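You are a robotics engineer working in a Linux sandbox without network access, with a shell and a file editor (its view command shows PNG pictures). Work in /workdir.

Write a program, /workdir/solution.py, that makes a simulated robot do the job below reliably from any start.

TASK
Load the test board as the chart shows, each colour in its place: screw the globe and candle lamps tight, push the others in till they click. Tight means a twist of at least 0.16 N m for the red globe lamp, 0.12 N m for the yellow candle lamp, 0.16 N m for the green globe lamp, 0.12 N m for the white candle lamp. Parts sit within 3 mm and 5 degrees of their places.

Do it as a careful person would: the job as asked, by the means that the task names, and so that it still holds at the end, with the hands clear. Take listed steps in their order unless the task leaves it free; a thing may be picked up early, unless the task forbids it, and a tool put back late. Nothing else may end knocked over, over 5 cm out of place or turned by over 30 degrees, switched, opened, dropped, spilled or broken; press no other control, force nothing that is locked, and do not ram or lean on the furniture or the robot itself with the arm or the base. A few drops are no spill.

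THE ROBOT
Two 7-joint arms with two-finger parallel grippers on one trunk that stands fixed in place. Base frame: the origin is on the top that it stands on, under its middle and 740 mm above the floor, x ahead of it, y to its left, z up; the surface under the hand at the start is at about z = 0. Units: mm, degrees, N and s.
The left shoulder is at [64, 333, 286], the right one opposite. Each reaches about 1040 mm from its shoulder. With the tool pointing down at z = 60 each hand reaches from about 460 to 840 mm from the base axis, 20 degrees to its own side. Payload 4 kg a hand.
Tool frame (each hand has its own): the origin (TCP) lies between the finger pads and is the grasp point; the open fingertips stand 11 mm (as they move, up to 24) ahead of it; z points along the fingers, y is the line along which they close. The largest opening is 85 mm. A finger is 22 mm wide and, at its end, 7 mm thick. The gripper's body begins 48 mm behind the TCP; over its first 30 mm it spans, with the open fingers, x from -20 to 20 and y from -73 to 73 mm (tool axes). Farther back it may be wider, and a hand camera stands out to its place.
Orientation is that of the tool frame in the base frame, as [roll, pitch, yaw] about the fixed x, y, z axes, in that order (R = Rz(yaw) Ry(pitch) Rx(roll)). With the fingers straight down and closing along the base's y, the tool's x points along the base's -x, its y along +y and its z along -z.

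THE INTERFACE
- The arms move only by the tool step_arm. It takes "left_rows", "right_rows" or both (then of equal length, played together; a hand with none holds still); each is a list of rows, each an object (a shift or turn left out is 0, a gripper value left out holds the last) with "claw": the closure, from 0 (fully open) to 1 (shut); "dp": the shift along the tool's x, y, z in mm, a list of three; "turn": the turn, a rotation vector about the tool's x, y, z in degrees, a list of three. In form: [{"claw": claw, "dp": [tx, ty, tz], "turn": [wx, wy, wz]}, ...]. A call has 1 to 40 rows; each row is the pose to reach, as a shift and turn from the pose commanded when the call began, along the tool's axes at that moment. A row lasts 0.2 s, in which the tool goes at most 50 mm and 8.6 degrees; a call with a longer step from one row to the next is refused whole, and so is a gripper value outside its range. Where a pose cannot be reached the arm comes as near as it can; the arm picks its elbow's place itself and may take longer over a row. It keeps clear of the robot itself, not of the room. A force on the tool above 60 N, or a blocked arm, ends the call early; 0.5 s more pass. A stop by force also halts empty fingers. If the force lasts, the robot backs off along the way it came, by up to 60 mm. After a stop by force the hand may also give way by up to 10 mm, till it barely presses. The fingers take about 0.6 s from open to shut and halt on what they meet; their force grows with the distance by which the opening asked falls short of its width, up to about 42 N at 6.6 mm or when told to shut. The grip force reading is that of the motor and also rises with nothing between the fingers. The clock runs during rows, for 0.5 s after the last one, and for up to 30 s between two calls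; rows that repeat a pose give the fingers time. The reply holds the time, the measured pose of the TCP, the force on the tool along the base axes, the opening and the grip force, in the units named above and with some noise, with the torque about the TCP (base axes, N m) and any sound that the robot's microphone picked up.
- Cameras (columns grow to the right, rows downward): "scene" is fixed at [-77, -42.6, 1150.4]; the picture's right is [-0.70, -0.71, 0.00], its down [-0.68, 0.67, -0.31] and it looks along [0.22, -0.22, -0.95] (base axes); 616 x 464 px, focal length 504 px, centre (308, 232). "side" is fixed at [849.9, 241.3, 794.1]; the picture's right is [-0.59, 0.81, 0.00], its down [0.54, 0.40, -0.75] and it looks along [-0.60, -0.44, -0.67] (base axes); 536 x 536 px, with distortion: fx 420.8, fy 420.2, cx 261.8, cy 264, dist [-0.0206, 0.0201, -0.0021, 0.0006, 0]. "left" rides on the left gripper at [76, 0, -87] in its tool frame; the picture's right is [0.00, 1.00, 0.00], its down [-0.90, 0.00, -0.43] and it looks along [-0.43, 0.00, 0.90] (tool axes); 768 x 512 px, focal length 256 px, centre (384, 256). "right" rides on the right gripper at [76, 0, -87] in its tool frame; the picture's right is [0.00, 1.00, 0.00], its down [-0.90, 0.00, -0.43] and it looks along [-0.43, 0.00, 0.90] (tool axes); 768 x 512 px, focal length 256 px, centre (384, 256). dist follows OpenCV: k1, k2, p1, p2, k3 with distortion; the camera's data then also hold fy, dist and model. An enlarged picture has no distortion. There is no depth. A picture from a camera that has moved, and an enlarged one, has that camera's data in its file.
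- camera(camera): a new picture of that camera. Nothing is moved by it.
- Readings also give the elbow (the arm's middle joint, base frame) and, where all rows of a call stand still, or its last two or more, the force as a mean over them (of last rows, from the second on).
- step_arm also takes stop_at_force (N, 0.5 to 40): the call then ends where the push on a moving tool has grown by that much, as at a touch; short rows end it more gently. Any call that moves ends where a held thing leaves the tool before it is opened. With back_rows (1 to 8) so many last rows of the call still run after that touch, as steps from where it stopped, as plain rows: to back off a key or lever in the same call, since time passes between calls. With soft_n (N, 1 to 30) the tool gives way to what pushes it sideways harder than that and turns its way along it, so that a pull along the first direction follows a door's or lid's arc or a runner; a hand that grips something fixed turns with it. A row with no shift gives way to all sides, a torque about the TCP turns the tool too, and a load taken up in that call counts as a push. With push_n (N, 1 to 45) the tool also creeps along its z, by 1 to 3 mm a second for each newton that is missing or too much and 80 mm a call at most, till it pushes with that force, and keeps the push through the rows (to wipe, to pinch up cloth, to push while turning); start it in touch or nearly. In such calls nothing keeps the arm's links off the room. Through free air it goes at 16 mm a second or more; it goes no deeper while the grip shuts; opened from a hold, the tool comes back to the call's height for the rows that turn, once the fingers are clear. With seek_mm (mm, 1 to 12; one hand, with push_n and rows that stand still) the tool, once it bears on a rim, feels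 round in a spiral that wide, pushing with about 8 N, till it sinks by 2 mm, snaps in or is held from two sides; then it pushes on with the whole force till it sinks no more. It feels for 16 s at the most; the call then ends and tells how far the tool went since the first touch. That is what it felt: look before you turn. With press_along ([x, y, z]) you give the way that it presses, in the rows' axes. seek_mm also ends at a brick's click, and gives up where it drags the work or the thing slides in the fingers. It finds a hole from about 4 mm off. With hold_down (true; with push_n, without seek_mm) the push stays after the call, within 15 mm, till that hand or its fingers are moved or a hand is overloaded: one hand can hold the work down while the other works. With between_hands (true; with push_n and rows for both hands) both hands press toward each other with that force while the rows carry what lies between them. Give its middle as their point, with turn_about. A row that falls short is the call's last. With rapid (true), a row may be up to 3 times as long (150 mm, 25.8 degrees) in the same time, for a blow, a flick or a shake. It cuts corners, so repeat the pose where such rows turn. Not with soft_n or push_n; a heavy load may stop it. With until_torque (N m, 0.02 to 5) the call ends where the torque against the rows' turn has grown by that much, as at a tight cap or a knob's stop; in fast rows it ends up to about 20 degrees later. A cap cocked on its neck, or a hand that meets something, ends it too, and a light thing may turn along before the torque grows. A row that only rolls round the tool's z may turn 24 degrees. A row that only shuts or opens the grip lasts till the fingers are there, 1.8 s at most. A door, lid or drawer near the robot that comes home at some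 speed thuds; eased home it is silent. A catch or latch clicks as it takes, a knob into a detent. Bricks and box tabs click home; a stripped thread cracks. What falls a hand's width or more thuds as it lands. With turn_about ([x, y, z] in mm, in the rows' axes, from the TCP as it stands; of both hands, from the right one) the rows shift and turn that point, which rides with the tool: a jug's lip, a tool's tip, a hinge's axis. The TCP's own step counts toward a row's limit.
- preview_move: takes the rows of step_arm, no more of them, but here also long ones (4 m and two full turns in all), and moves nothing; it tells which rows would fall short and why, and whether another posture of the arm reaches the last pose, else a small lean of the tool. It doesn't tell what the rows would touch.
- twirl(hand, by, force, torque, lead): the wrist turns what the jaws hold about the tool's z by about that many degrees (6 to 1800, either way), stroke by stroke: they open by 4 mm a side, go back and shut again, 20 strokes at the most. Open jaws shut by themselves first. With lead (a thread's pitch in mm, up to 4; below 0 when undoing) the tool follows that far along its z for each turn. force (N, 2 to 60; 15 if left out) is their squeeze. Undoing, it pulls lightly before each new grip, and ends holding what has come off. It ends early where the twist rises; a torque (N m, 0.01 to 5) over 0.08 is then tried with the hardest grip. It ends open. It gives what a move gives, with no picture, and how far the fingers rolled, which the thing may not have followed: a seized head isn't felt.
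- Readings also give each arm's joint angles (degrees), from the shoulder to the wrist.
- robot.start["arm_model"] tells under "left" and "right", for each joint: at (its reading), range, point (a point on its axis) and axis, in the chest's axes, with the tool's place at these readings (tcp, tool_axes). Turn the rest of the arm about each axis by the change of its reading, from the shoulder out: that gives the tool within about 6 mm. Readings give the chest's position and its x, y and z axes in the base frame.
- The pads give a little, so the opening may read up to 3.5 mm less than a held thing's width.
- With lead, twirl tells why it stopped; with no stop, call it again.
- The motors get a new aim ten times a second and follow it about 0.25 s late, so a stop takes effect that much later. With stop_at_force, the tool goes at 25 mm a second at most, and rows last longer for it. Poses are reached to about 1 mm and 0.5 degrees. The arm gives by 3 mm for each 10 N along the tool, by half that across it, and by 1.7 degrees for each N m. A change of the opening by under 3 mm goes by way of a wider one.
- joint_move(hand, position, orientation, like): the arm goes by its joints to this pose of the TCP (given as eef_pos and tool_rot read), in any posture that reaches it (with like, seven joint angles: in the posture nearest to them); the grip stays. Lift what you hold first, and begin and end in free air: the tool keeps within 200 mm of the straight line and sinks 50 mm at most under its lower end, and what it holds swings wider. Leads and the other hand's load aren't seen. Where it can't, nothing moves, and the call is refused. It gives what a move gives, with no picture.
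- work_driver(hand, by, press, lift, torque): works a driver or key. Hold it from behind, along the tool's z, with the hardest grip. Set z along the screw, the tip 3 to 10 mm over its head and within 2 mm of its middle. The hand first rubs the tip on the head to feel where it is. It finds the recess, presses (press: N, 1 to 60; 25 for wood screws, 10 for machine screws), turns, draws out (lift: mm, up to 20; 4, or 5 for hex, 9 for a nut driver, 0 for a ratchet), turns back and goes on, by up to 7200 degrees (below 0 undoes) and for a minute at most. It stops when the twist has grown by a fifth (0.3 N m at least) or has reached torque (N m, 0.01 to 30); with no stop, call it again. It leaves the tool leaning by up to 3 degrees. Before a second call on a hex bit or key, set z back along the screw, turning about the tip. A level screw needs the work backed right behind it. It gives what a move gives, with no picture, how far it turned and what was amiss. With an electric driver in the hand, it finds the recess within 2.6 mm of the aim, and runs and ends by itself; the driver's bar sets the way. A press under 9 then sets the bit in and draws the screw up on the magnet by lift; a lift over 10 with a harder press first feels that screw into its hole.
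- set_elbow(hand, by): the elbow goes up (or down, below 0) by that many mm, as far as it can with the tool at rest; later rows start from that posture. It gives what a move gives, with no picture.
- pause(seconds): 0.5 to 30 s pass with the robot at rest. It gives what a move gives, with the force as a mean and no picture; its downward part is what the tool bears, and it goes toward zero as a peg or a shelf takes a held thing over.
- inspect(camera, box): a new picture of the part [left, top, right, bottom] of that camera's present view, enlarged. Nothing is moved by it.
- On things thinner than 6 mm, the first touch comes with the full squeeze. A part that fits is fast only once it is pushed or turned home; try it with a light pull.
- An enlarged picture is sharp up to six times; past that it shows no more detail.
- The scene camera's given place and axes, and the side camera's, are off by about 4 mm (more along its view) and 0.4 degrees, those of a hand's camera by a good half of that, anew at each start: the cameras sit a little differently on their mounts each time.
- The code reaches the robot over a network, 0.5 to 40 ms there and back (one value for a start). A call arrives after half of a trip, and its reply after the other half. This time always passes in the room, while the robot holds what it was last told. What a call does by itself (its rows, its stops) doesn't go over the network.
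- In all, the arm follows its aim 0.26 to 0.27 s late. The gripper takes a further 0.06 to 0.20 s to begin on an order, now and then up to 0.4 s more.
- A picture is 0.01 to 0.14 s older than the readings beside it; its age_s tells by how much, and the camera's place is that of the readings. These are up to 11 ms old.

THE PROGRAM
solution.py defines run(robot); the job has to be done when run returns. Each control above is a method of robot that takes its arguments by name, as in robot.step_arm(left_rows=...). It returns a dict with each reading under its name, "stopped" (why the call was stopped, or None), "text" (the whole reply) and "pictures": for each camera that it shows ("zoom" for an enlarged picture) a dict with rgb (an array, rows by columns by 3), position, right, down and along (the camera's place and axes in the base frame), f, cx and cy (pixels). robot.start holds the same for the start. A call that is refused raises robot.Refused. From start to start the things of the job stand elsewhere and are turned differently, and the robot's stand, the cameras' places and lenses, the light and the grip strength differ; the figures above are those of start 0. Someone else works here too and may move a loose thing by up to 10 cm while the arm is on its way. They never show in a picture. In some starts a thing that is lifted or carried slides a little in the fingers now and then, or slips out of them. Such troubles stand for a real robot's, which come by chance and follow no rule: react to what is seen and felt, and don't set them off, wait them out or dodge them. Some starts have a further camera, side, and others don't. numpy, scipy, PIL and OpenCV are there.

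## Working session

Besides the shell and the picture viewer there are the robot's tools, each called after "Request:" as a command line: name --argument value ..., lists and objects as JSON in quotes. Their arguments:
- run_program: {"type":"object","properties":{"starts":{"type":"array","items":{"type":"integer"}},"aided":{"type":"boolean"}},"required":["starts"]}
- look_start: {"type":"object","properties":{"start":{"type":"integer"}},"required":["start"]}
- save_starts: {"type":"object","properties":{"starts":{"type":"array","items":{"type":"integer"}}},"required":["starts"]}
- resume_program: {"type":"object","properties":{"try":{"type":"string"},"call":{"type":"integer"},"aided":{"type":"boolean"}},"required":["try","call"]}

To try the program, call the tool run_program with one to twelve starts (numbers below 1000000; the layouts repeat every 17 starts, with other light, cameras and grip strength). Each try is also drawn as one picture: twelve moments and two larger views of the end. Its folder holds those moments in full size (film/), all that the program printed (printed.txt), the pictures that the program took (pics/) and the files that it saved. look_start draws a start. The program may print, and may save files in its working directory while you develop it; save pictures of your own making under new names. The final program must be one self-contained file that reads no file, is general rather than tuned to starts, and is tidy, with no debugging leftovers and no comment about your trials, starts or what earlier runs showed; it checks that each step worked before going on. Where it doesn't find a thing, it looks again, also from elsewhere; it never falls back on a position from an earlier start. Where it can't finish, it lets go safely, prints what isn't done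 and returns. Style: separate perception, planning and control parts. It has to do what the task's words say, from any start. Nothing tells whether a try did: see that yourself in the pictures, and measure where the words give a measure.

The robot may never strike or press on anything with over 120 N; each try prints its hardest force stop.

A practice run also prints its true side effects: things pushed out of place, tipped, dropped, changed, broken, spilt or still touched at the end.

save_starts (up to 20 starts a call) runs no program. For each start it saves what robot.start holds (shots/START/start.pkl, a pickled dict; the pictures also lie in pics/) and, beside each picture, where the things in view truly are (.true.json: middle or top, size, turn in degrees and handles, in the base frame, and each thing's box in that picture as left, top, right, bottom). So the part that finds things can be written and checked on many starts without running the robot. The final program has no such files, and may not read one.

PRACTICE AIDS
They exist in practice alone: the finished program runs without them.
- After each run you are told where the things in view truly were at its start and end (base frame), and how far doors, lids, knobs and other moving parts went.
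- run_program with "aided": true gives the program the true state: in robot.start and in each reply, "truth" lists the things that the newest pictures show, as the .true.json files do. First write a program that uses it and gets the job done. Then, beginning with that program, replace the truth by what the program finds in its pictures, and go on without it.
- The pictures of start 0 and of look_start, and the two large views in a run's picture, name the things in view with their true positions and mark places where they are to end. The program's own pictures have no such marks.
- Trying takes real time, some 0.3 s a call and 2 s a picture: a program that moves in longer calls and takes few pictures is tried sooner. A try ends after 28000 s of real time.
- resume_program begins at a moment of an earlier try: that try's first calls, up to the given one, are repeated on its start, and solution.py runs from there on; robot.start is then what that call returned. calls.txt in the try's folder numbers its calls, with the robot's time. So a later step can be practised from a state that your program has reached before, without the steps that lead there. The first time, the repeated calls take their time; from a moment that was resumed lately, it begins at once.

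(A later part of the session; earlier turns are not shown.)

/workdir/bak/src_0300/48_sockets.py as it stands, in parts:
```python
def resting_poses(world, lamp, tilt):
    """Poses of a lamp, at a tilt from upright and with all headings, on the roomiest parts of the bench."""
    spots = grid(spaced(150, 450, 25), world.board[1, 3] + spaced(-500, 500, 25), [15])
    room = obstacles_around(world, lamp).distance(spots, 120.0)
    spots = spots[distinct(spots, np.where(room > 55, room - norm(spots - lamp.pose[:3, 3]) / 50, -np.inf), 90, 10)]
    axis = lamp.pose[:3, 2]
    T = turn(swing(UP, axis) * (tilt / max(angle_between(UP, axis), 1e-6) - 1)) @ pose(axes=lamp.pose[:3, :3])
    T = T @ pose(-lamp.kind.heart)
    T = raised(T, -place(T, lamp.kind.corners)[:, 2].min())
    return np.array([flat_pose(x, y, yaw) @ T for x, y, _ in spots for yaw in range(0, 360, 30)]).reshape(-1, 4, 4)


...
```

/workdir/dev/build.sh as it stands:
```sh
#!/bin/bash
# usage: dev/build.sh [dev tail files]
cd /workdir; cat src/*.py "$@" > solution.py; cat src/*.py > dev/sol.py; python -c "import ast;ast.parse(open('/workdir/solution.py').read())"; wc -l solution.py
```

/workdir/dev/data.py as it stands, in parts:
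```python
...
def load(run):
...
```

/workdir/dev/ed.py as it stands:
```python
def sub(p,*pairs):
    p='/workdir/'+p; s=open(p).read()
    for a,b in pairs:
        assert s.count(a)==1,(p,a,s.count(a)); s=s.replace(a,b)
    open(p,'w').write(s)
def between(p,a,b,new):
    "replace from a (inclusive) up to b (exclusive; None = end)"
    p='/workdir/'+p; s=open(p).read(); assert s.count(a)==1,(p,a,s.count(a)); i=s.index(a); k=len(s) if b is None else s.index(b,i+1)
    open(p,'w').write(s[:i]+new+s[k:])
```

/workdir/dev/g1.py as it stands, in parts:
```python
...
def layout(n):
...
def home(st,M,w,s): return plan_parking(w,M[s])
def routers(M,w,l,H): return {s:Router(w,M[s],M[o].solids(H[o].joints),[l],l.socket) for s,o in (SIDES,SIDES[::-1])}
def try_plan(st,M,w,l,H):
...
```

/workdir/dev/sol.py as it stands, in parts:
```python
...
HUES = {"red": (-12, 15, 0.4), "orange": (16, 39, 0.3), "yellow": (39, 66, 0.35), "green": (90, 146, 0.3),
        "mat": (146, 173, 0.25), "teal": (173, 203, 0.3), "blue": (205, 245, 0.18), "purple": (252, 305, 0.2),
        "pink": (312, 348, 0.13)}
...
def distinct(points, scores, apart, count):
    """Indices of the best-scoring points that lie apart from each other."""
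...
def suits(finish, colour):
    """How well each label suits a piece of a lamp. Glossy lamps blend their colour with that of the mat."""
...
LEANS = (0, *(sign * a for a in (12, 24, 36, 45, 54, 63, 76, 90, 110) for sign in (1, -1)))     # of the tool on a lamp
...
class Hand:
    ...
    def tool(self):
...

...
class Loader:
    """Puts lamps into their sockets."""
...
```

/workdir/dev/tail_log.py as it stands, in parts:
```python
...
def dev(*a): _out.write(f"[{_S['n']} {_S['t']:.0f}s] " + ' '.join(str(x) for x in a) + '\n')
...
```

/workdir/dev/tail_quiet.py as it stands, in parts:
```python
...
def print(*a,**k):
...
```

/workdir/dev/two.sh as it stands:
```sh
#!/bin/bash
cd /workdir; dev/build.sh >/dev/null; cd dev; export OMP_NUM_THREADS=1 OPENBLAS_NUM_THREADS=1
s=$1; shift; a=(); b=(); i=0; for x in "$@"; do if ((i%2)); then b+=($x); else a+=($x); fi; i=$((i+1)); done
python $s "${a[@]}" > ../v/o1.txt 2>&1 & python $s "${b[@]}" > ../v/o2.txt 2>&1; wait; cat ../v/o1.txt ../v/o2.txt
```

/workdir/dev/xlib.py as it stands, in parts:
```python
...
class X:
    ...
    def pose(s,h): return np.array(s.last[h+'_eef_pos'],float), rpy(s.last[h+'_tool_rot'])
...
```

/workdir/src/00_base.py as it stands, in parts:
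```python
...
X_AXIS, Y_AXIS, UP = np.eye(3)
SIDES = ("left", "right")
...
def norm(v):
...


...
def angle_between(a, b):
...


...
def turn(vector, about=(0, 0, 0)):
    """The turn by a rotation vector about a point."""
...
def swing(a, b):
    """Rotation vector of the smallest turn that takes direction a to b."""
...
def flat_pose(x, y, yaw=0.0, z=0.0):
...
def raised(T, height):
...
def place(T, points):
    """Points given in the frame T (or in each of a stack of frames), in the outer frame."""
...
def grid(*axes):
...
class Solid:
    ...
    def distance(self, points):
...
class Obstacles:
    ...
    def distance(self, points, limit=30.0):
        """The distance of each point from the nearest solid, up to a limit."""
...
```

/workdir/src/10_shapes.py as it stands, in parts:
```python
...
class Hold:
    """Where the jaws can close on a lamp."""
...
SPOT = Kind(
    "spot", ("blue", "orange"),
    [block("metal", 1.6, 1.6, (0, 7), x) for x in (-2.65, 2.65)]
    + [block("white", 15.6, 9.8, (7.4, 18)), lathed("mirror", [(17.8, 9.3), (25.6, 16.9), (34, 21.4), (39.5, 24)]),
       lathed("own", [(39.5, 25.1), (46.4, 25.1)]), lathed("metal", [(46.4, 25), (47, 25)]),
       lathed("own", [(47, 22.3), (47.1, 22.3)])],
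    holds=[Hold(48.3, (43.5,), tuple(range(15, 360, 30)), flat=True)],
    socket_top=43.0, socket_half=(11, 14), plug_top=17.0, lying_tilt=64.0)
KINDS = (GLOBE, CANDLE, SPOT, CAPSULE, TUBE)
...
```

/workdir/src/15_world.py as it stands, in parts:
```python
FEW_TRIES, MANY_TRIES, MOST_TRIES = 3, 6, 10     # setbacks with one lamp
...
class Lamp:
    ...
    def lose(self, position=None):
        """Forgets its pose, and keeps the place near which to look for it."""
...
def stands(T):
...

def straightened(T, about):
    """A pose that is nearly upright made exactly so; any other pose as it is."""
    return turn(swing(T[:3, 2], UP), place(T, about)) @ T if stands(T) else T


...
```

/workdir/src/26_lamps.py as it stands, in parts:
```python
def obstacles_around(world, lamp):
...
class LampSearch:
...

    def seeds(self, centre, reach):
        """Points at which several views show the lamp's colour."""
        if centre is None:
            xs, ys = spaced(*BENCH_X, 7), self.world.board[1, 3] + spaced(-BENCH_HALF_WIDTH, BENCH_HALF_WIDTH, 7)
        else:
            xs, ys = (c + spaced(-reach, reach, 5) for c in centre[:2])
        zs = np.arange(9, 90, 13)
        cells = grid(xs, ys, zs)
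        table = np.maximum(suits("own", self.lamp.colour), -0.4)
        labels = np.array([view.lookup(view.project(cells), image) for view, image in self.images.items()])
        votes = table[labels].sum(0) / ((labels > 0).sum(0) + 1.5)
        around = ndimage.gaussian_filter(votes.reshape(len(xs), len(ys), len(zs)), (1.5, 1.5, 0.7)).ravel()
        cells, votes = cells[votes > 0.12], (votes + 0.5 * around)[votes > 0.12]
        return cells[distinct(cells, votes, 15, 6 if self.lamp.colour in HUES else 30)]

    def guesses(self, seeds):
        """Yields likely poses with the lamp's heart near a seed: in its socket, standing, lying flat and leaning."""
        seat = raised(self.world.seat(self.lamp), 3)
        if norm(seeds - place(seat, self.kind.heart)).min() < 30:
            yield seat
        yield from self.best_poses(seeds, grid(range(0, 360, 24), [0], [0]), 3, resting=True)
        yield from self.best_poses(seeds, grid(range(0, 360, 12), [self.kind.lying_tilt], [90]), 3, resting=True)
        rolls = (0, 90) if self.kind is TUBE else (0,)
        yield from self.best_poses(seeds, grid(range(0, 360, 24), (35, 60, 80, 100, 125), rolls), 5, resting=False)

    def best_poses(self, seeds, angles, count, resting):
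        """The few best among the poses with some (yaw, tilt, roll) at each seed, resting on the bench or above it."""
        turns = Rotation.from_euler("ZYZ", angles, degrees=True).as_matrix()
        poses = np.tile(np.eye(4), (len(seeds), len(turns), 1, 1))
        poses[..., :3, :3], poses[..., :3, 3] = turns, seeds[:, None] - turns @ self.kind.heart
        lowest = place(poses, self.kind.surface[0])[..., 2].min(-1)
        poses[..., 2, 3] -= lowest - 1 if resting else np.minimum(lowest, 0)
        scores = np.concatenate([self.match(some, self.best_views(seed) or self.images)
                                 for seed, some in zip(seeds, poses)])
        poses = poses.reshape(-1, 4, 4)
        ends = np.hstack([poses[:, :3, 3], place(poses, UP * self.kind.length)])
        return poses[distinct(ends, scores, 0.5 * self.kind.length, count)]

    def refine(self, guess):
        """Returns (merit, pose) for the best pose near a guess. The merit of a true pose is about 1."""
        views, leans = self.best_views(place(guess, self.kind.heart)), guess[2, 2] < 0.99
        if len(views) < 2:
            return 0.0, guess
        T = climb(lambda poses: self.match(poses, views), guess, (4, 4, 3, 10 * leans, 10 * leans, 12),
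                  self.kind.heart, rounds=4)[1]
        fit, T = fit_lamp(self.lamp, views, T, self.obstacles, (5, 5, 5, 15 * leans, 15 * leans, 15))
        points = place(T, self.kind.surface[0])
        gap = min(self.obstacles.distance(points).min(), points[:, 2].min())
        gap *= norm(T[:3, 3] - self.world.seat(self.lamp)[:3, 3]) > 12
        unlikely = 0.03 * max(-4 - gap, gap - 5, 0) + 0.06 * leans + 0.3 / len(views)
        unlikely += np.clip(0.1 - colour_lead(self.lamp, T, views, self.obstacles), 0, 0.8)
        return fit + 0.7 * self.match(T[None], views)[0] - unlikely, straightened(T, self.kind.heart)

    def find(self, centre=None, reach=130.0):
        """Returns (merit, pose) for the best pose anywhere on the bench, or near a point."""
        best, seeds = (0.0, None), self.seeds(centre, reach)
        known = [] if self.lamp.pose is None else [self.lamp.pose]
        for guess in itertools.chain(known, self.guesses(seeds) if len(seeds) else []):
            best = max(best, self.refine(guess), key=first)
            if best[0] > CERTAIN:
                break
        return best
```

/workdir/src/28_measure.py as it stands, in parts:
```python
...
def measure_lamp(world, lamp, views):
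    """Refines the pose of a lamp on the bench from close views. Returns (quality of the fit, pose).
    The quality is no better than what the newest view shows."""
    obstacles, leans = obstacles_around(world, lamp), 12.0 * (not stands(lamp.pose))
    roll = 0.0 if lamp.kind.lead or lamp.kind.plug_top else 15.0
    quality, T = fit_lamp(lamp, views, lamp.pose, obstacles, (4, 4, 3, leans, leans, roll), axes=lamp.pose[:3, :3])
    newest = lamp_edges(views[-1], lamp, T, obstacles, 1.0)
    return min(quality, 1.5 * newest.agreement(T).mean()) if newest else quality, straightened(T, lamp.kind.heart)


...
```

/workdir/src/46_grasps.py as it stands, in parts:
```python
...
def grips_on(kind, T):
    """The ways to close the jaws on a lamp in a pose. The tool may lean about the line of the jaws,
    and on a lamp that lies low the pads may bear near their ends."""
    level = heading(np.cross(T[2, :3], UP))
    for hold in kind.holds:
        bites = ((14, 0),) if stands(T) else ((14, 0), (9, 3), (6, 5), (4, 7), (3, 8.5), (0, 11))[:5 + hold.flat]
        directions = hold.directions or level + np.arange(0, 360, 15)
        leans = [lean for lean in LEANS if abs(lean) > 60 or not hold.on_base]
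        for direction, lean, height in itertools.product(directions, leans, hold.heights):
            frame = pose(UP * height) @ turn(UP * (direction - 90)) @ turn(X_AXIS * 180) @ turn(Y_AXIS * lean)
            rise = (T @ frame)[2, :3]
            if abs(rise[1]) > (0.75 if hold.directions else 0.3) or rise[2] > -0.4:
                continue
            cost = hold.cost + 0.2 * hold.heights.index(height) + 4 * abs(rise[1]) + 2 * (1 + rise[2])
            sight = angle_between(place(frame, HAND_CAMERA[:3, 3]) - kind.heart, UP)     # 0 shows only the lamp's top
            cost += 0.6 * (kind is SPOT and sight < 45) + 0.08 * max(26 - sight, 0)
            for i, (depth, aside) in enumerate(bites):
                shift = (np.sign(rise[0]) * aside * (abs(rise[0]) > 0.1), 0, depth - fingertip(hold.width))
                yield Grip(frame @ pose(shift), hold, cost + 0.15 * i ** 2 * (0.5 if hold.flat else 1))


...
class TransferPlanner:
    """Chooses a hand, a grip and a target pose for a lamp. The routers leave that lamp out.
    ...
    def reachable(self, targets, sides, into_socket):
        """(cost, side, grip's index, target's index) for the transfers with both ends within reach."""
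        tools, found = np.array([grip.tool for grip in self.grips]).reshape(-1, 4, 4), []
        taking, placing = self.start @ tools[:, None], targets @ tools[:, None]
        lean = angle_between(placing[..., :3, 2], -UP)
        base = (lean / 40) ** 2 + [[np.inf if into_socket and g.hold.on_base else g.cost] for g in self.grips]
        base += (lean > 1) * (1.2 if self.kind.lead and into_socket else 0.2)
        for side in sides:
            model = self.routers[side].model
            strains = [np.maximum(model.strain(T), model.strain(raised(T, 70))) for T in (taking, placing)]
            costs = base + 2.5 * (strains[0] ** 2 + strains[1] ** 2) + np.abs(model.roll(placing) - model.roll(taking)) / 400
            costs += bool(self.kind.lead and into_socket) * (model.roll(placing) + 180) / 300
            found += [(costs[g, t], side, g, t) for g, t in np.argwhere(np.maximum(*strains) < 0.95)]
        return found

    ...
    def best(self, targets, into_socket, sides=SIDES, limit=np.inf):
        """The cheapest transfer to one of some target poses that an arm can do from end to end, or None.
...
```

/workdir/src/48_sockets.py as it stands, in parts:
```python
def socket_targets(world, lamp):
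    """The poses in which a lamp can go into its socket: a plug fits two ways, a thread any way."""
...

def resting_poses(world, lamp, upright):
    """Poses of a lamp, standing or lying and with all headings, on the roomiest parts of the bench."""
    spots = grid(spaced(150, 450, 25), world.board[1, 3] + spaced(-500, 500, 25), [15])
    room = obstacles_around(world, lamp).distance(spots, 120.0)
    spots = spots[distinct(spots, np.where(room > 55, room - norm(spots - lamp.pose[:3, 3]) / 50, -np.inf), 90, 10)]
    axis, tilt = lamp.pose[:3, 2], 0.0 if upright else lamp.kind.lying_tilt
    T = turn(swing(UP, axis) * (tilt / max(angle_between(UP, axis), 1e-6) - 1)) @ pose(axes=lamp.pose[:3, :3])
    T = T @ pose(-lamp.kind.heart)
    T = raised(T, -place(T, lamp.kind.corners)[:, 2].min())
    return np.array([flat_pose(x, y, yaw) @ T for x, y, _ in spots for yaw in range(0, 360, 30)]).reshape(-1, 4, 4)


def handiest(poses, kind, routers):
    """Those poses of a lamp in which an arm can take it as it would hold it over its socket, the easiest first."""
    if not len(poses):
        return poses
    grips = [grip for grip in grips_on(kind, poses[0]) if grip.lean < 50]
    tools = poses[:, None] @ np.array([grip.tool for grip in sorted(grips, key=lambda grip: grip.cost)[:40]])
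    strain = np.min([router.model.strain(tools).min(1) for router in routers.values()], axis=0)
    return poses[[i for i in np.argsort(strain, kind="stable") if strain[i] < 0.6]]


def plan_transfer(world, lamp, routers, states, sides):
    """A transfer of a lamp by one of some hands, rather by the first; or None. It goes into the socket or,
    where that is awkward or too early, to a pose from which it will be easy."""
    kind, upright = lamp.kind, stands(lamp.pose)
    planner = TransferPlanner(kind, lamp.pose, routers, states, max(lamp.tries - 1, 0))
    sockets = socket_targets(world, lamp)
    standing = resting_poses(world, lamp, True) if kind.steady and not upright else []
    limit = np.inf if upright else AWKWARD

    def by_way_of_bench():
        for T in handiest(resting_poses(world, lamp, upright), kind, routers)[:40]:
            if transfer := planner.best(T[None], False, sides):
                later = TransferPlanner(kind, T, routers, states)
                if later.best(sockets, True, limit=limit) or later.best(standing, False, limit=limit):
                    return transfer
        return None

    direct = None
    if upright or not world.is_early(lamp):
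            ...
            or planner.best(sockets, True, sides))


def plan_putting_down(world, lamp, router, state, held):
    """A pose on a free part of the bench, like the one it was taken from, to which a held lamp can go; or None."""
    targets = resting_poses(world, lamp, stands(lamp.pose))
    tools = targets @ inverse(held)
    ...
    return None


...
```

```bash
cd /workdir; cp -r src bak/src_1215; cd dev; python - <<'E'
from ed import *
sub('src/10_shapes.py',("""    holds=[Hold(48.3, (43.5,), tuple(range(15, 360, 30)), flat=True)],
""","""    holds=[Hold(48.3, (43.5,), tuple(range(15, 360, 30)), flat=True), Hold(15.6, (12.5,), (0, 180), flat=True, cost=2)],
"""))
sub('src/15_world.py',('''def straightened(T, about):
    """A pose that is nearly upright made exactly so; any other pose as it is."""
    return turn(swing(T[:3, 2], UP), place(T, about)) @ T if stands(T) else T
''','''def face_down(T):
    return T[2, 2] < -0.8


def plumb(T):
    return abs(T[2, 2]) > 0.99


def straightened(T, about):
    """A pose that is nearly plumb made exactly so; any other pose as it is."""
    return turn(swing(T[:3, 2], UP * T[2, 2]), place(T, about)) @ T if plumb(T) else T
'''))
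sub('src/26_lamps.py',('''    def seeds(self, centre, reach):
        """Points at which several views show the lamp's colour."""''','''    def seeds(self, centre, reach, finish="own"):
        """Points at which several views show a finish of the lamp, and not in too large a patch."""'''),
('''np.maximum(suits("own", self.lamp.colour), -0.4)''','''np.maximum(suits(finish, self.lamp.colour), -0.4)'''),
('''        around = ndimage.gaussian_filter(votes.reshape(len(xs), len(ys), len(zs)), (1.5, 1.5, 0.7)).ravel()
        cells, votes = cells[votes > 0.12], (votes + 0.5 * around)[votes > 0.12]
        return cells[distinct(cells, votes, 15, 6 if self.lamp.colour in HUES else 30)]

    def guesses(self, seeds):
        """Yields likely poses with the lamp's heart near a seed: in its socket, standing, lying flat and leaning."""
        seat = raised(self.world.seat(self.lamp), 3)
        if norm(seeds - place(seat, self.kind.heart)).min() < 30:
            yield seat
''','''        near, far = (ndimage.gaussian_filter(votes.reshape(len(xs), len(ys), len(zs)), (size, size, 0.7)).ravel()
                     for size in (1.5, 45 / (xs[1] - xs[0])))
        cells, votes = cells[votes > 0.12], (votes + 0.5 * near - 1.5 * np.maximum(far, 0))[votes > 0.12]
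        return cells[distinct(cells, votes, 15, 6 if self.lamp.colour in HUES and finish == "own" else 30)]

    def guesses(self, centre, reach):
        """Yields likely poses: where it was, in its socket, standing, lying flat, leaning and face down."""
        if self.lamp.pose is not None:
            yield self.lamp.pose
        seeds, seat = self.seeds(centre, reach), raised(self.world.seat(self.lamp), 3)
        if (norm(seeds - place(seat, self.kind.heart)) < 30).any():
            yield seat
'''),
('''5, resting=False)

''','''5, resting=False)
        if self.kind is SPOT:
            seeds = self.seeds(centre, reach, "mirror")
            yield from self.best_poses(seeds, grid(range(0, 180, 45), [180], [0]), 4, resting=True)

'''),
('''resting on the bench or above it."""
''','''resting on the bench or above it."""
        if not len(seeds):
            return []
'''),
("guess[2, 2] < 0.99","not plumb(guess)"),
('''        best, seeds = (0.0, None), self.seeds(centre, reach)
        known = [] if self.lamp.pose is None else [self.lamp.pose]
        for guess in itertools.chain(known, self.guesses(seeds) if len(seeds) else []):
''','''        best = 0.0, None
        for guess in self.guesses(centre, reach):
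'''))
sub('src/28_measure.py',("12.0 * (not stands(lamp.pose))","12.0 * (not plumb(lamp.pose))"))
sub('src/46_grasps.py',('''        leans = [lean for lean in LEANS if abs(lean) > 60 or not hold.on_base]
''','''        leans = [lean for lean in np.add(LEANS, 180 * face_down(T)) if abs(lean) > 60 or not hold.on_base]
'''))
sub('src/48_sockets.py',('''    """Poses of a lamp, standing or lying and with all headings, on the roomiest parts of the bench."""''',
'''    """Poses of a lamp, standing or lying and with all headings, on the roomiest parts of the bench.
    One that is face down is to be set on its rim, from where it tips onto its side."""'''),
('''    T = T @ pose(-lamp.kind.heart)
''','''    T = (turn(X_AXIS * 90) if face_down(lamp.pose) else T) @ pose(-lamp.kind.heart)
'''),
('''    sockets = socket_targets(world, lamp)
''','''    if face_down(lamp.pose):
        return planner.best(handiest(resting_poses(world, lamp, False), kind, routers), False, sides)
    sockets = socket_targets(world, lamp)
'''))
E
cat > tail_flip.py <<'E'

_pt = plan_transfer; _stage = {}
def plan_transfer(world, lamp, routers, states, sides):
    st = _stage.setdefault(lamp.colour, 0)
    if st == 0 and not stands(lamp.pose): st = _stage[lamp.colour] = 1
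    if st > 1 or face_down(lamp.pose): return _pt(world, lamp, routers, states, sides)
    spots = resting_poses(world, lamp, True)[::12, :3, 3]; ts = []
    for roll in ((90, 270) if st == 0 else range(0, 360, 15)):
        T = turn(Y_AXIS * (64 if st == 0 else 150)) @ turn(UP * roll) @ pose(-lamp.kind.heart); T = raised(T, -place(T, lamp.kind.corners)[:, 2].min())
        ts += [flat_pose(x, y, yaw) @ T for x, y, _ in spots[:4] for yaw in range(0, 360, 45)]
    r = TransferPlanner(lamp.kind, lamp.pose, routers, states).best(np.array(ts), False, sides)
    dev('FLIP stage', st, r and (r.side, r.grip.lean, r.target[:3, 3]))
    return r
_sd = Loader.set_down
def _s(self, target):
    lamp = self.load.lamp; _sd(self, target)
    if _stage.get(lamp.colour, 2) < 2:
        lamp.tries = 0
        if target[2, 2] < -0.8:
            _stage[lamp.colour] = 2; lamp.lose(place(target, lamp.kind.heart) + np.r_[np.random.uniform(-60, 60, 2), 0])
Loader.set_down = _s
_nl = next_lamp
def next_lamp(cell):
    for l in cell.world.lamps:
        if l.kind is not SPOT or (l.tries > 4): l.tries = MOST_TRIES
    return _nl(cell)
E
cat > g2.py <<'E'
from g1 import *
for n in sys.argv[1:]:
    st,M,w=layout(n); H={s:home(st,M,w,s) for s in SIDES}; o=f'{n}'; t=time.time(); rng=np.random.default_rng(int(n))
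    for l in w.lamps:
        if l.kind is not SPOT or l.pose is None: continue
        ob=obstacles_around(w,l)
        for _ in range(200):
            T=flat_pose(*(l.pose[:2,3]+rng.uniform(-70,70,2)),rng.uniform(0,360),47.1)@turn(X_AXIS*180)
            if ob.distance(place(T,SPOT.skin)).min()>2: break
        l.pose=T; tr=try_plan(st,M,w,l,H)
        o+=f' {l.colour[:3]}{T[:2,3]}:'+(f'{tr.side[0]}{tr.grip.lean:.0f} w{tr.grip.hold.width} c{tr.cost:.1f} {tr.grip.tool[:3,3]}->{tr.target[:3,3]}' if tr else 'FAIL')
    print(o,'%.0fs'%(time.time()-t),flush=True)
E
cd ..; dev/two.sh g2.py 0 1 2 3 4 5 6 7 8 9 10 11 12 13 14 15 16
```

```text
0 blu[ 423. -456.]:r135 w15.6 c5.4 [-0.  9. -9.]->[ 171. -713.   25.] ora[ 84. 111.]:FAIL 8s
2 blu[ 446. -349.]:r156 w15.6 c7.5 [-0.  2. -9.]->[ 425. -508.   25.] ora[404.  32.]:FAIL 9s
4 blu[ 139. -543.]:r117 w15.6 c6.0 [ 0. 15. -5.]->[ 283. -650.   25.] ora[206.  78.]:FAIL 9s
6 blu[ 195. -614.]:r135 w15.6 c5.3 [-0.  9. -9.]->[221. 213.  25.] ora[480. 147.]:FAIL 11s
8 blu[132. -42.]:l144 w15.6 c5.7 [ -0.   6. -10.]->[371. 713.  25.] ora[245. 587.]:l135 w15.6 c5.3 [-0.  9. -9.]->[ 304. -213.   25.] 2s
10 blu[ 156. -317.]:r126 w15.6 c5.2 [-0. 12. -7.]->[250. 508.  25.] ora[205. 469.]:l135 w15.6 c5.3 [-0.  9. -9.]->[ 413. -304.   25.] 2s
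12 blu[417. -23.]:l117 w15.6 c5.1 [ 0. 15. -5.]->[425.  17.  25.] ora[305. 616.]:FAIL 7s
14 blu[ 324. -364.]:l156 w15.6 c7.1 [-0.  2. -9.]->[ 237. -329.   25.] ora[554. 419.]:l117 w48.3 c4.8 [-4. 13. 24.]->[ 113. -154.   25.] 8s
16 blu[ 254. -311.]:FAIL ora[454. 198.]:FAIL 8s
1 blu[ 361. -578.]:r135 w15.6 c5.6 [-0.  9. -9.]->[225. 308.  25.] ora[441. -91.]:r144 w15.6 c6.6 [ -0.   6. -10.]->[225. 308.  25.] 3s
3 blu[ 321. -310.]:FAIL ora[129. 374.]:FAIL 14s
5 blu[ 507. -175.]:FAIL ora[166. 498.]:r126 w15.6 c5.0 [ 0. 12. -7.]->[429.  12.  25.] 2s
7 blu[ 187. -274.]:FAIL ora[219. 496.]:FAIL 8s
9 blu[ 147. -314.]:FAIL ora[184.  99.]:r135 w15.6 c5.3 [-0.  9. -9.]->[ 425. -608.   25.] 3s
11 blu[  74. -187.]:l156 w15.6 c7.3 [-0.  2. -9.]->[208. 600.  25.] ora[371. 359.]:l144 w15.6 c7.3 [ -0.   6. -14.]->[ 425. -358.   25.] 8s
13 blu[ 233. -496.]:r117 w15.6 c5.3 [ 0. 15. -5.]->[113. 179.  25.] ora[480. 220.]:l117 w48.3 c5.0 [ 4. 13. 24.]->[450. 167.  25.] 4s
15 blu[ 269. -229.]:l156 w15.6 c7.7 [-0.  2. -9.]->[ 175. -308.   25.] ora[147. 224.]:r126 w15.6 c5.0 [ 0. 12. -7.]->[ 212. -329.   25.] 5s
```

```bash
cd /workdir/dev; cat > g3.py <<'E'
from g1 import *
import collections
C=collections.Counter()
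def wrap_(name):
    f=getattr(TransferPlanner,name)
    def g(s,*a):
        r=f(s,*a); ok=r is not None and not (isinstance(r,float) and r==np.inf)
        C[name,ok]+=1
        if name=='whole_path' and C[name,ok]<8: print('  wp',ok,a[0],round(a[1].lean),'roll',s.routers[a[0]].model.roll(s.start@a[1].tool).round(),s.routers[a[0]].model.roll(a[2]).round(),a[2][:3,3],a[2][:3,2]*100,(s.start@a[1].tool)[:3,2]*100)
        if name=='reachable': print('reach',len(r),'grips',len(s.grips),'targets',len(a[0]))
        return r
    setattr(TransferPlanner,name,g)
for n in 'grip_penalty target_penalty approach whole_path reachable'.split(): wrap_(n)
for n in sys.argv[1:]:
    st,M,w=layout(n); H={s:home(st,M,w,s) for s in SIDES}; rng=np.random.default_rng(int(n))
    for l in w.lamps:
        if l.kind is not SPOT or l.pose is None: continue
        ob=obstacles_around(w,l)
        for _ in range(200):
            T=flat_pose(*(l.pose[:2,3]+rng.uniform(-70,70,2)),rng.uniform(0,360),47.1)@turn(X_AXIS*180)
            if ob.distance(place(T,SPOT.skin)).min()>2: break
        l.pose=T; C.clear(); tr=try_plan(st,M,w,l,H); print(n,l.colour,T[:2,3],bool(tr),dict(C))
E
OMP_NUM_THREADS=1 python g3.py 7 16
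```

```text
reach 51061 grips 1092 targets 120
7 blue [ 187. -274.] False {('reachable', True): 1, ('grip_penalty', False): 892, ('grip_penalty', True): 42, ('target_penalty', False): 1744}
reach 32441 grips 1092 targets 120
7 orange [219. 496.] False {('reachable', True): 1, ('grip_penalty', False): 586, ('grip_penalty', True): 86, ('target_penalty', False): 3765}
reach 37981 grips 1092 targets 119
16 blue [ 254. -311.] False {('reachable', True): 1, ('grip_penalty', False): 846, ('grip_penalty', True): 9, ('target_penalty', False): 522}
reach 63840 grips 1092 targets 120
16 orange [454. 198.] False {('reachable', True): 1, ('grip_penalty', False): 889, ('grip_penalty', True): 71, ('target_penalty', False): 4464}
```

```bash
cd /workdir/dev; python - <<'E'
from ed import *
between('src/48_sockets.py',"    axis, tilt = lamp.pose[:3, 2], 0.0 if upright","def handiest",'''    axis, tilt = lamp.pose[:3, 2], 0.0 if upright else lamp.kind.lying_tilt
    turns = [turn(swing(UP, axis) * (tilt / max(angle_between(UP, axis), 1e-6) - 1)) @ pose(axes=lamp.pose[:3, :3])]
    if face_down(lamp.pose):
        turns = [turn(X_AXIS * 90), turn(X_AXIS * -90)]
    rests = [raised(T, -place(T, lamp.kind.corners - lamp.kind.heart)[:, 2].min()) @ pose(-lamp.kind.heart) for T in turns]
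    poses = [flat_pose(x, y, yaw) @ T for x, y, _ in spots for yaw in range(0, 360, 30) for T in rests]
    return np.reshape(poses, (-1, 4, 4))


''')
sub('src/46_grasps.py',("np.argwhere(np.maximum(*strains) < 0.95)","np.argwhere((np.maximum(*strains) < 0.95) & (lean < 95))"))
E
cd ..; dev/two.sh g2.py 0 1 2 3 4 5 6 7 8 9 10 11 12 13 14 15 16
```

```text
0 blu[ 423. -456.]:r135 w15.6 c5.4 [-0.  9. -9.]->[ 171. -713.   25.] ora[ 84. 111.]:r126 w48.3 c6.6 [  3. -10.  22.]->[113. 204.  25.] 5s
2 blu[ 446. -349.]:r156 w15.6 c7.5 [-0.  2. -9.]->[ 425. -508.   25.] ora[404.  32.]:r135 w15.6 c5.3 [ 0. -9. -9.]->[196. 413.  25.] 5s
4 blu[ 139. -543.]:r126 w15.6 c5.3 [  0. -12.  -7.]->[246. 313.  25.] ora[206.  78.]:r117 w15.6 c5.4 [ -0. -15.  -5.]->[ 171. -687.   25.] 2s
6 blu[ 195. -614.]:r126 w15.6 c5.2 [  0. -12.  -7.]->[300. 208.  25.] ora[480. 147.]:l156 w15.6 c8.3 [ 0. -2. -9.]->[187. 196.  25.] 15s
8 blu[132. -42.]:l144 w15.6 c5.7 [ -0.   6. -10.]->[371. 713.  25.] ora[245. 587.]:l135 w15.6 c5.3 [-0.  9. -9.]->[ 304. -213.   25.] 3s
10 blu[ 156. -317.]:r126 w15.6 c5.2 [-0. 12. -7.]->[250. 508.  25.] ora[205. 469.]:l135 w15.6 c5.3 [-0.  9. -9.]->[ 413. -304.   25.] 3s
12 blu[417. -23.]:l117 w15.6 c5.1 [ 0. 15. -5.]->[425.  17.  25.] ora[305. 616.]:l144 w15.6 c5.8 [  0.  -6. -10.]->[ 171. -188.   25.] 3s
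14 blu[ 324. -364.]:r135 w15.6 c5.9 [ 0. -9. -9.]->[ 400. -392.   25.] ora[554. 419.]:l117 w48.3 c4.8 [-4. 13. 24.]->[ 113. -154.   25.] 4s
16 blu[ 254. -311.]:FAIL ora[454. 198.]:r156 w15.6 c7.4 [ 0. -2. -9.]->[ 213. -521.   25.] 5s
1 blu[ 361. -578.]:r135 w15.6 c5.6 [-0.  9. -9.]->[225. 308.  25.] ora[441. -91.]:r144 w15.6 c6.6 [ -0.   6. -10.]->[225. 308.  25.] 5s
3 blu[ 321. -310.]:r126 w15.6 c5.5 [  0. -12.  -7.]->[171.  63.  25.] ora[129. 374.]:FAIL 2s
5 blu[ 507. -175.]:FAIL ora[166. 498.]:r126 w15.6 c5.0 [ 0. 12. -7.]->[429.  12.  25.] 2s
7 blu[ 187. -274.]:l144 w15.6 c5.9 [  0.  -6. -10.]->[ 196. -413.   25.] ora[219. 496.]:l126 w15.6 c5.1 [  0. -12.  -7.]->[ 196. -413.   25.] 2s
9 blu[ 147. -314.]:l117 w15.6 c6.1 [ -0. -15.  -5.]->[150. 133.  25.] ora[184.  99.]:r135 w15.6 c5.3 [-0.  9. -9.]->[ 425. -608.   25.] 4s
11 blu[  74. -187.]:l156 w15.6 c7.3 [-0.  2. -9.]->[208. 600.  25.] ora[371. 359.]:l135 w15.6 c6.0 [ 0. -9. -9.]->[ 221. -363.   25.] 9s
13 blu[ 233. -496.]:r117 w15.6 c5.3 [ 0. 15. -5.]->[113. 179.  25.] ora[480. 220.]:l117 w48.3 c5.0 [ 4. 13. 24.]->[450. 167.  25.] 4s
15 blu[ 269. -229.]:r126 w15.6 c5.9 [  0. -13. -11.]->[196. 338.  25.] ora[147. 224.]:r126 w15.6 c5.0 [ 0. 12. -7.]->[ 212. -329.   25.] 3s
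```

```bash
cd /workdir/dev; python - <<'E'
from ed import *
sub('src/48_sockets.py',
('''def resting_poses(world, lamp, upright):
    """Poses of a lamp, standing or lying and with all headings, on the roomiest parts of the bench.
    One that is face down is to be set on its rim, from where it tips onto its side."""
''','''def resting_poses(world, lamp, tilt=None):
    """Poses of a lamp on the roomiest parts of the bench, with all headings: at a tilt, or resting as it does now."""
    if tilt is None:
        tilt = 0.0 if stands(lamp.pose) else 180.0 if face_down(lamp.pose) else lamp.kind.lying_tilt
'''),
("    axis, tilt = lamp.pose[:3, 2], 0.0 if upright else lamp.kind.lying_tilt\n","    axis = lamp.pose[:3, 2]\n"),
("[turn(X_AXIS * 90), turn(X_AXIS * -90)]","[turn(X_AXIS * tilt), turn(X_AXIS * -tilt)]"),
('''    if face_down(lamp.pose):
        return planner.best(handiest(resting_poses(world, lamp, False), kind, routers), False, sides)
''','''    if face_down(lamp.pose):
        on_rim = handiest(resting_poses(world, lamp, 90.0), kind, routers)     # from there it tips onto its side
        return planner.best(on_rim, False, sides) or planner.best(resting_poses(world, lamp), False, sides)
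'''),
("resting_poses(world, lamp, True) if","resting_poses(world, lamp, 0.0) if"),
("handiest(resting_poses(world, lamp, upright), kind","handiest(resting_poses(world, lamp), kind"),
("resting_poses(world, lamp, stands(lamp.pose))","resting_poses(world, lamp)"))
sub('dev/tail_flip.py',("resting_poses(world, lamp, True)[::12, :3, 3]","resting_poses(world, lamp, 0.0)[::12, :3, 3]"))
E
cd ..; dev/two.sh g2.py 16 3 5; dev/build.sh dev/tail_log.py dev/tail_flip.py
```

```text
16 blu[ 254. -311.]:r156 w48.3 c4.3 [-1. -0. 20.]->[ 250. -500.   47.] ora[454. 198.]:r156 w15.6 c7.4 [ 0. -2. -9.]->[ 213. -521.   25.] 7s
5 blu[ 507. -175.]:r180 w48.3 c3.2 [-0. -0. 22.]->[450. -25.  47.] ora[166. 498.]:r126 w15.6 c5.0 [ 0. 12. -7.]->[429.  12.  25.] 4s
3 blu[ 321. -310.]:r126 w15.6 c5.5 [  0. -12.  -7.]->[171.  63.  25.] ora[129. 374.]:FAIL 3s
2665 solution.py
```

Request:
run_program --starts '[113,111,106,108]' --aided true

```text
start 113: the program ran to its end; ended at 459 s after 290 calls; force stops 0; side effects: none; picture: runs/023_start113/film.png
truly, at the start (base frame, mm): blue spot lamp middle [126.0, -187.0, 24.0], turned -1.0 degrees; orange spot lamp middle [309.0, 413.0, 30.0], turned 88.0 degrees; pink capsule lamp middle [407.0, 123.0, 29.0], turned -119.0 degrees; purple capsule lamp middle [420.0, 282.0, 29.0], turned -11.0 degrees; red globe lamp middle [404.0, -153.0, 44.0], turned 16.0 degrees; yellow candle lamp middle [374.0, 287.0, 47.0], turned 169.0 degrees; green globe lamp middle [344.0, 537.0, 44.0], turned -145.0 degrees; white candle lamp middle [180.0, 3.0, 47.0], turned 162.0 degrees; black tube lamp middle [423.0, 482.0, 51.0], turned -4.0 degrees; teal tube lamp middle [217.0, -155.0, 8.0], turned -178.0 degrees; loading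 chart middle [581.0, 77.0, 133.0], turned -100.0 degrees; lamp carrier middle [310.0, 415.0, 13.0], turned -90.0 degrees; lamp carrier middle [310.0, -215.0, 13.0], turned -90.0 degrees
truly, at the end (base frame, mm): blue spot lamp middle [443.0, -399.0, 13.0], turned -89.0 degrees; orange spot lamp middle [463.0, 614.0, 13.0], turned 134.0 degrees; pink capsule lamp middle [407.0, 123.0, 29.0], turned -119.0 degrees; purple capsule lamp middle [420.0, 282.0, 29.0], turned -11.0 degrees; red globe lamp middle [404.0, -153.0, 44.0], turned 16.0 degrees; yellow candle lamp middle [374.0, 287.0, 47.0], turned 169.0 degrees; green globe lamp middle [344.0, 537.0, 44.0], turned -145.0 degrees; white candle lamp middle [180.0, 3.0, 47.0], turned 162.0 degrees; black tube lamp middle [423.0, 482.0, 51.0], turned -4.0 degrees; teal tube lamp middle [217.0, -155.0, 8.0], turned -178.0 degrees
Setback: no way was found to move the blue spot lamp.
Setback: no way was found to move the orange spot lamp.
Setback: no way was found to move the blue spot lamp.
Setback: no way was found to move the blue spot lamp.
Setback: no way was found to move the blue spot lamp.
Setback: no way was found to move the blue spot lamp.
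Setback: no way was found to move the orange spot lamp.
Setback: no way was found to move the orange spot lamp.
Setback: no way was found to move the orange spot lamp.
Setback: no way was found to move the orange spot lamp.
Not done: red globe lamp, green globe lamp, yellow candle lamp, white candle lamp, blue spot lamp, orange spot lamp, pink capsule lamp, purple capsule lamp, black tube lamp, teal tube lamp.

start 111: the program ran to its end; ended at 575 s after 365 calls; force stops 0; side effects: none; picture: runs/023_start111/film.png
truly, at the start (base frame, mm): blue spot lamp middle [216.0, -360.0, 24.0], turned 84.0 degrees; orange spot lamp middle [212.0, 65.0, 24.0], turned -67.0 degrees; pink capsule lamp middle [556.0, -326.0, 29.0], turned 42.0 degrees; purple capsule lamp middle [209.0, 315.0, 29.0], turned -5.0 degrees; red globe lamp middle [337.0, -347.0, 36.0], turned -155.0 degrees; yellow candle lamp middle [506.0, 222.0, 47.0], turned -9.0 degrees; green globe lamp middle [403.0, 90.0, 44.0], turned -109.0 degrees; white candle lamp middle [238.0, -618.0, 47.0], turned 104.0 degrees; black tube lamp middle [421.0, 289.0, 51.0], turned 86.0 degrees; teal tube lamp middle [131.0, -510.0, 51.0], turned -143.0 degrees; loading chart middle [552.0, -45.0, 133.0], turned -90.0 degrees; lamp carrier middle [310.0, 165.0, 13.0], turned -90.0 degrees; lamp carrier middle [310.0, -465.0, 13.0], turned -90.0 degrees; parts crate middle [620.0, -610.0, 45.0], turned -92.0 degrees
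truly, at the end (base frame, mm): blue spot lamp middle [138.0, 236.0, 13.0], turned -135.0 degrees; orange spot lamp middle [249.0, -240.0, 52.0], turned -90.0 degrees; pink capsule lamp middle [556.0, -326.0, 29.0], turned 42.0 degrees; purple capsule lamp middle [209.0, 315.0, 29.0], turned -5.0 degrees; red globe lamp middle [337.0, -347.0, 36.0], turned -155.0 degrees; yellow candle lamp middle [506.0, 222.0, 47.0], turned -9.0 degrees; green globe lamp middle [403.0, 90.0, 44.0], turned -109.0 degrees; white candle lamp middle [238.0, -618.0, 47.0], turned 104.0 degrees; black tube lamp middle [421.0, 289.0, 51.0], turned 86.0 degrees; teal tube lamp middle [131.0, -510.0, 51.0], turned -143.0 degrees
Setback: no way was found to move the blue spot lamp.
Setback: no way was found to move the blue spot lamp.
Setback: no way was found to move the blue spot lamp.
Setback: no way was found to move the blue spot lamp.
Setback: no way was found to move the blue spot lamp.
Setback: no way was found to move the blue spot lamp.
Setback: no way was found to move the blue spot lamp.
Not done: red globe lamp, green globe lamp, yellow candle lamp, white candle lamp, blue spot lamp, pink capsule lamp, purple capsule lamp, black tube lamp, teal tube lamp.

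start 106: the program ran to its end; ended at 441 s after 315 calls; force stops 0; side effects: none; picture: runs/023_start106/film.png
truly, at the start (base frame, mm): blue spot lamp middle [198.0, -558.0, 24.0], turned 8.0 degrees; orange spot lamp middle [251.0, 63.0, 24.0], turned 73.0 degrees; pink capsule lamp middle [228.0, -624.0, 29.0], turned 109.0 degrees; purple capsule lamp middle [439.0, 118.0, 29.0], turned -120.0 degrees; red globe lamp middle [402.0, -296.0, 44.0], turned 64.0 degrees; yellow candle lamp middle [358.0, 309.0, 47.0], turned 54.0 degrees; green globe lamp middle [80.0, 107.0, 44.0], turned -18.0 degrees; white candle lamp middle [191.0, -461.0, 18.0], turned -152.0 degrees; black tube lamp middle [417.0, -55.0, 51.0], turned -15.0 degrees; teal tube lamp middle [412.0, -405.0, 51.0], turned -161.0 degrees; loading chart middle [580.0, -208.0, 133.0], turned -99.0 degrees; lamp carrier middle [310.0, 165.0, 13.0], turned -90.0 degrees; lamp carrier middle [310.0, -465.0, 13.0], turned -90.0 degrees
truly, at the end (base frame, mm): blue spot lamp middle [438.0, -663.0, 13.0], turned 45.0 degrees; orange spot lamp middle [249.0, -240.0, 52.0], turned 91.0 degrees; pink capsule lamp middle [228.0, -624.0, 29.0], turned 109.0 degrees; purple capsule lamp middle [439.0, 118.0, 29.0], turned -120.0 degrees; red globe lamp middle [402.0, -296.0, 44.0], turned 64.0 degrees; yellow candle lamp middle [358.0, 309.0, 47.0], turned 54.0 degrees; green globe lamp middle [80.0, 107.0, 44.0], turned -18.0 degrees; white candle lamp middle [191.0, -461.0, 18.0], turned -152.0 degrees; black tube lamp middle [417.0, -55.0, 51.0], turned -15.0 degrees; teal tube lamp middle [412.0, -405.0, 51.0], turned -161.0 degrees
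Setback: no way was found to move the blue spot lamp.
Setback: no way was found to move the blue spot lamp.
Setback: no way was found to move the blue spot lamp.
Setback: no way was found to move the blue spot lamp.
Setback: no way was found to move the blue spot lamp.
Not done: red globe lamp, green globe lamp, yellow candle lamp, white candle lamp, blue spot lamp, pink capsule lamp, purple capsule lamp, black tube lamp, teal tube lamp.

start 108: the program ran to its end; ended at 728 s after 553 calls; force stops 0; side effects: none; picture: runs/023_start108/film.png
truly, at the start (base frame, mm): blue spot lamp middle [190.0, -592.0, 24.0], turned -109.0 degrees; orange spot lamp middle [498.0, 79.0, 24.0], turned -74.0 degrees; pink capsule lamp middle [480.0, -622.0, 29.0], turned 27.0 degrees; purple capsule lamp middle [179.0, -69.0, 29.0], turned 110.0 degrees; red globe lamp middle [388.0, -204.0, 44.0], turned 37.0 degrees; yellow candle lamp middle [399.0, 229.0, 47.0], turned 11.0 degrees; green globe lamp middle [138.0, 93.0, 44.0], turned -164.0 degrees; white candle lamp middle [297.0, -735.0, 47.0], turned -171.0 degrees; black tube lamp middle [84.0, 24.0, 51.0], turned 130.0 degrees; teal tube lamp middle [412.0, -274.0, 51.0], turned 12.0 degrees; lamp carrier middle [310.0, -565.0, 13.0], turned -90.0 degrees; loading chart middle [573.0, -244.0, 133.0], turned -86.0 degrees; parts crate middle [620.0, -710.0, 45.0], turned -92.0 degrees; lamp carrier middle [310.0, 65.0, 13.0], turned -90.0 degrees
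truly, at the end (base frame, mm): blue spot lamp middle [422.0, -746.0, 24.0], turned -30.0 degrees; orange spot lamp middle [249.0, -340.0, 52.0], turned 89.0 degrees; pink capsule lamp middle [480.0, -622.0, 29.0], turned 27.0 degrees; purple capsule lamp middle [179.0, -69.0, 29.0], turned 110.0 degrees; red globe lamp middle [388.0, -204.0, 44.0], turned 37.0 degrees; yellow candle lamp middle [399.0, 229.0, 47.0], turned 11.0 degrees; green globe lamp middle [138.0, 93.0, 44.0], turned -164.0 degrees; white candle lamp middle [297.0, -735.0, 47.0], turned -171.0 degrees; black tube lamp middle [84.0, 24.0, 51.0], turned 130.0 degrees; teal tube lamp middle [412.0, -274.0, 51.0], turned 12.0 degrees
Setback: the blue spot lamp is no longer where it was.
Setback: the blue spot lamp was not found.
Setback: the blue spot lamp was not found.
Setback: the blue spot lamp was not found.
Setback: the blue spot lamp was not found.
Setback: the blue spot lamp was not found.
Not done: red globe lamp, green globe lamp, yellow candle lamp, white candle lamp, blue spot lamp, pink capsule lamp, purple capsule lamp, black tube lamp, teal tube lamp.
```

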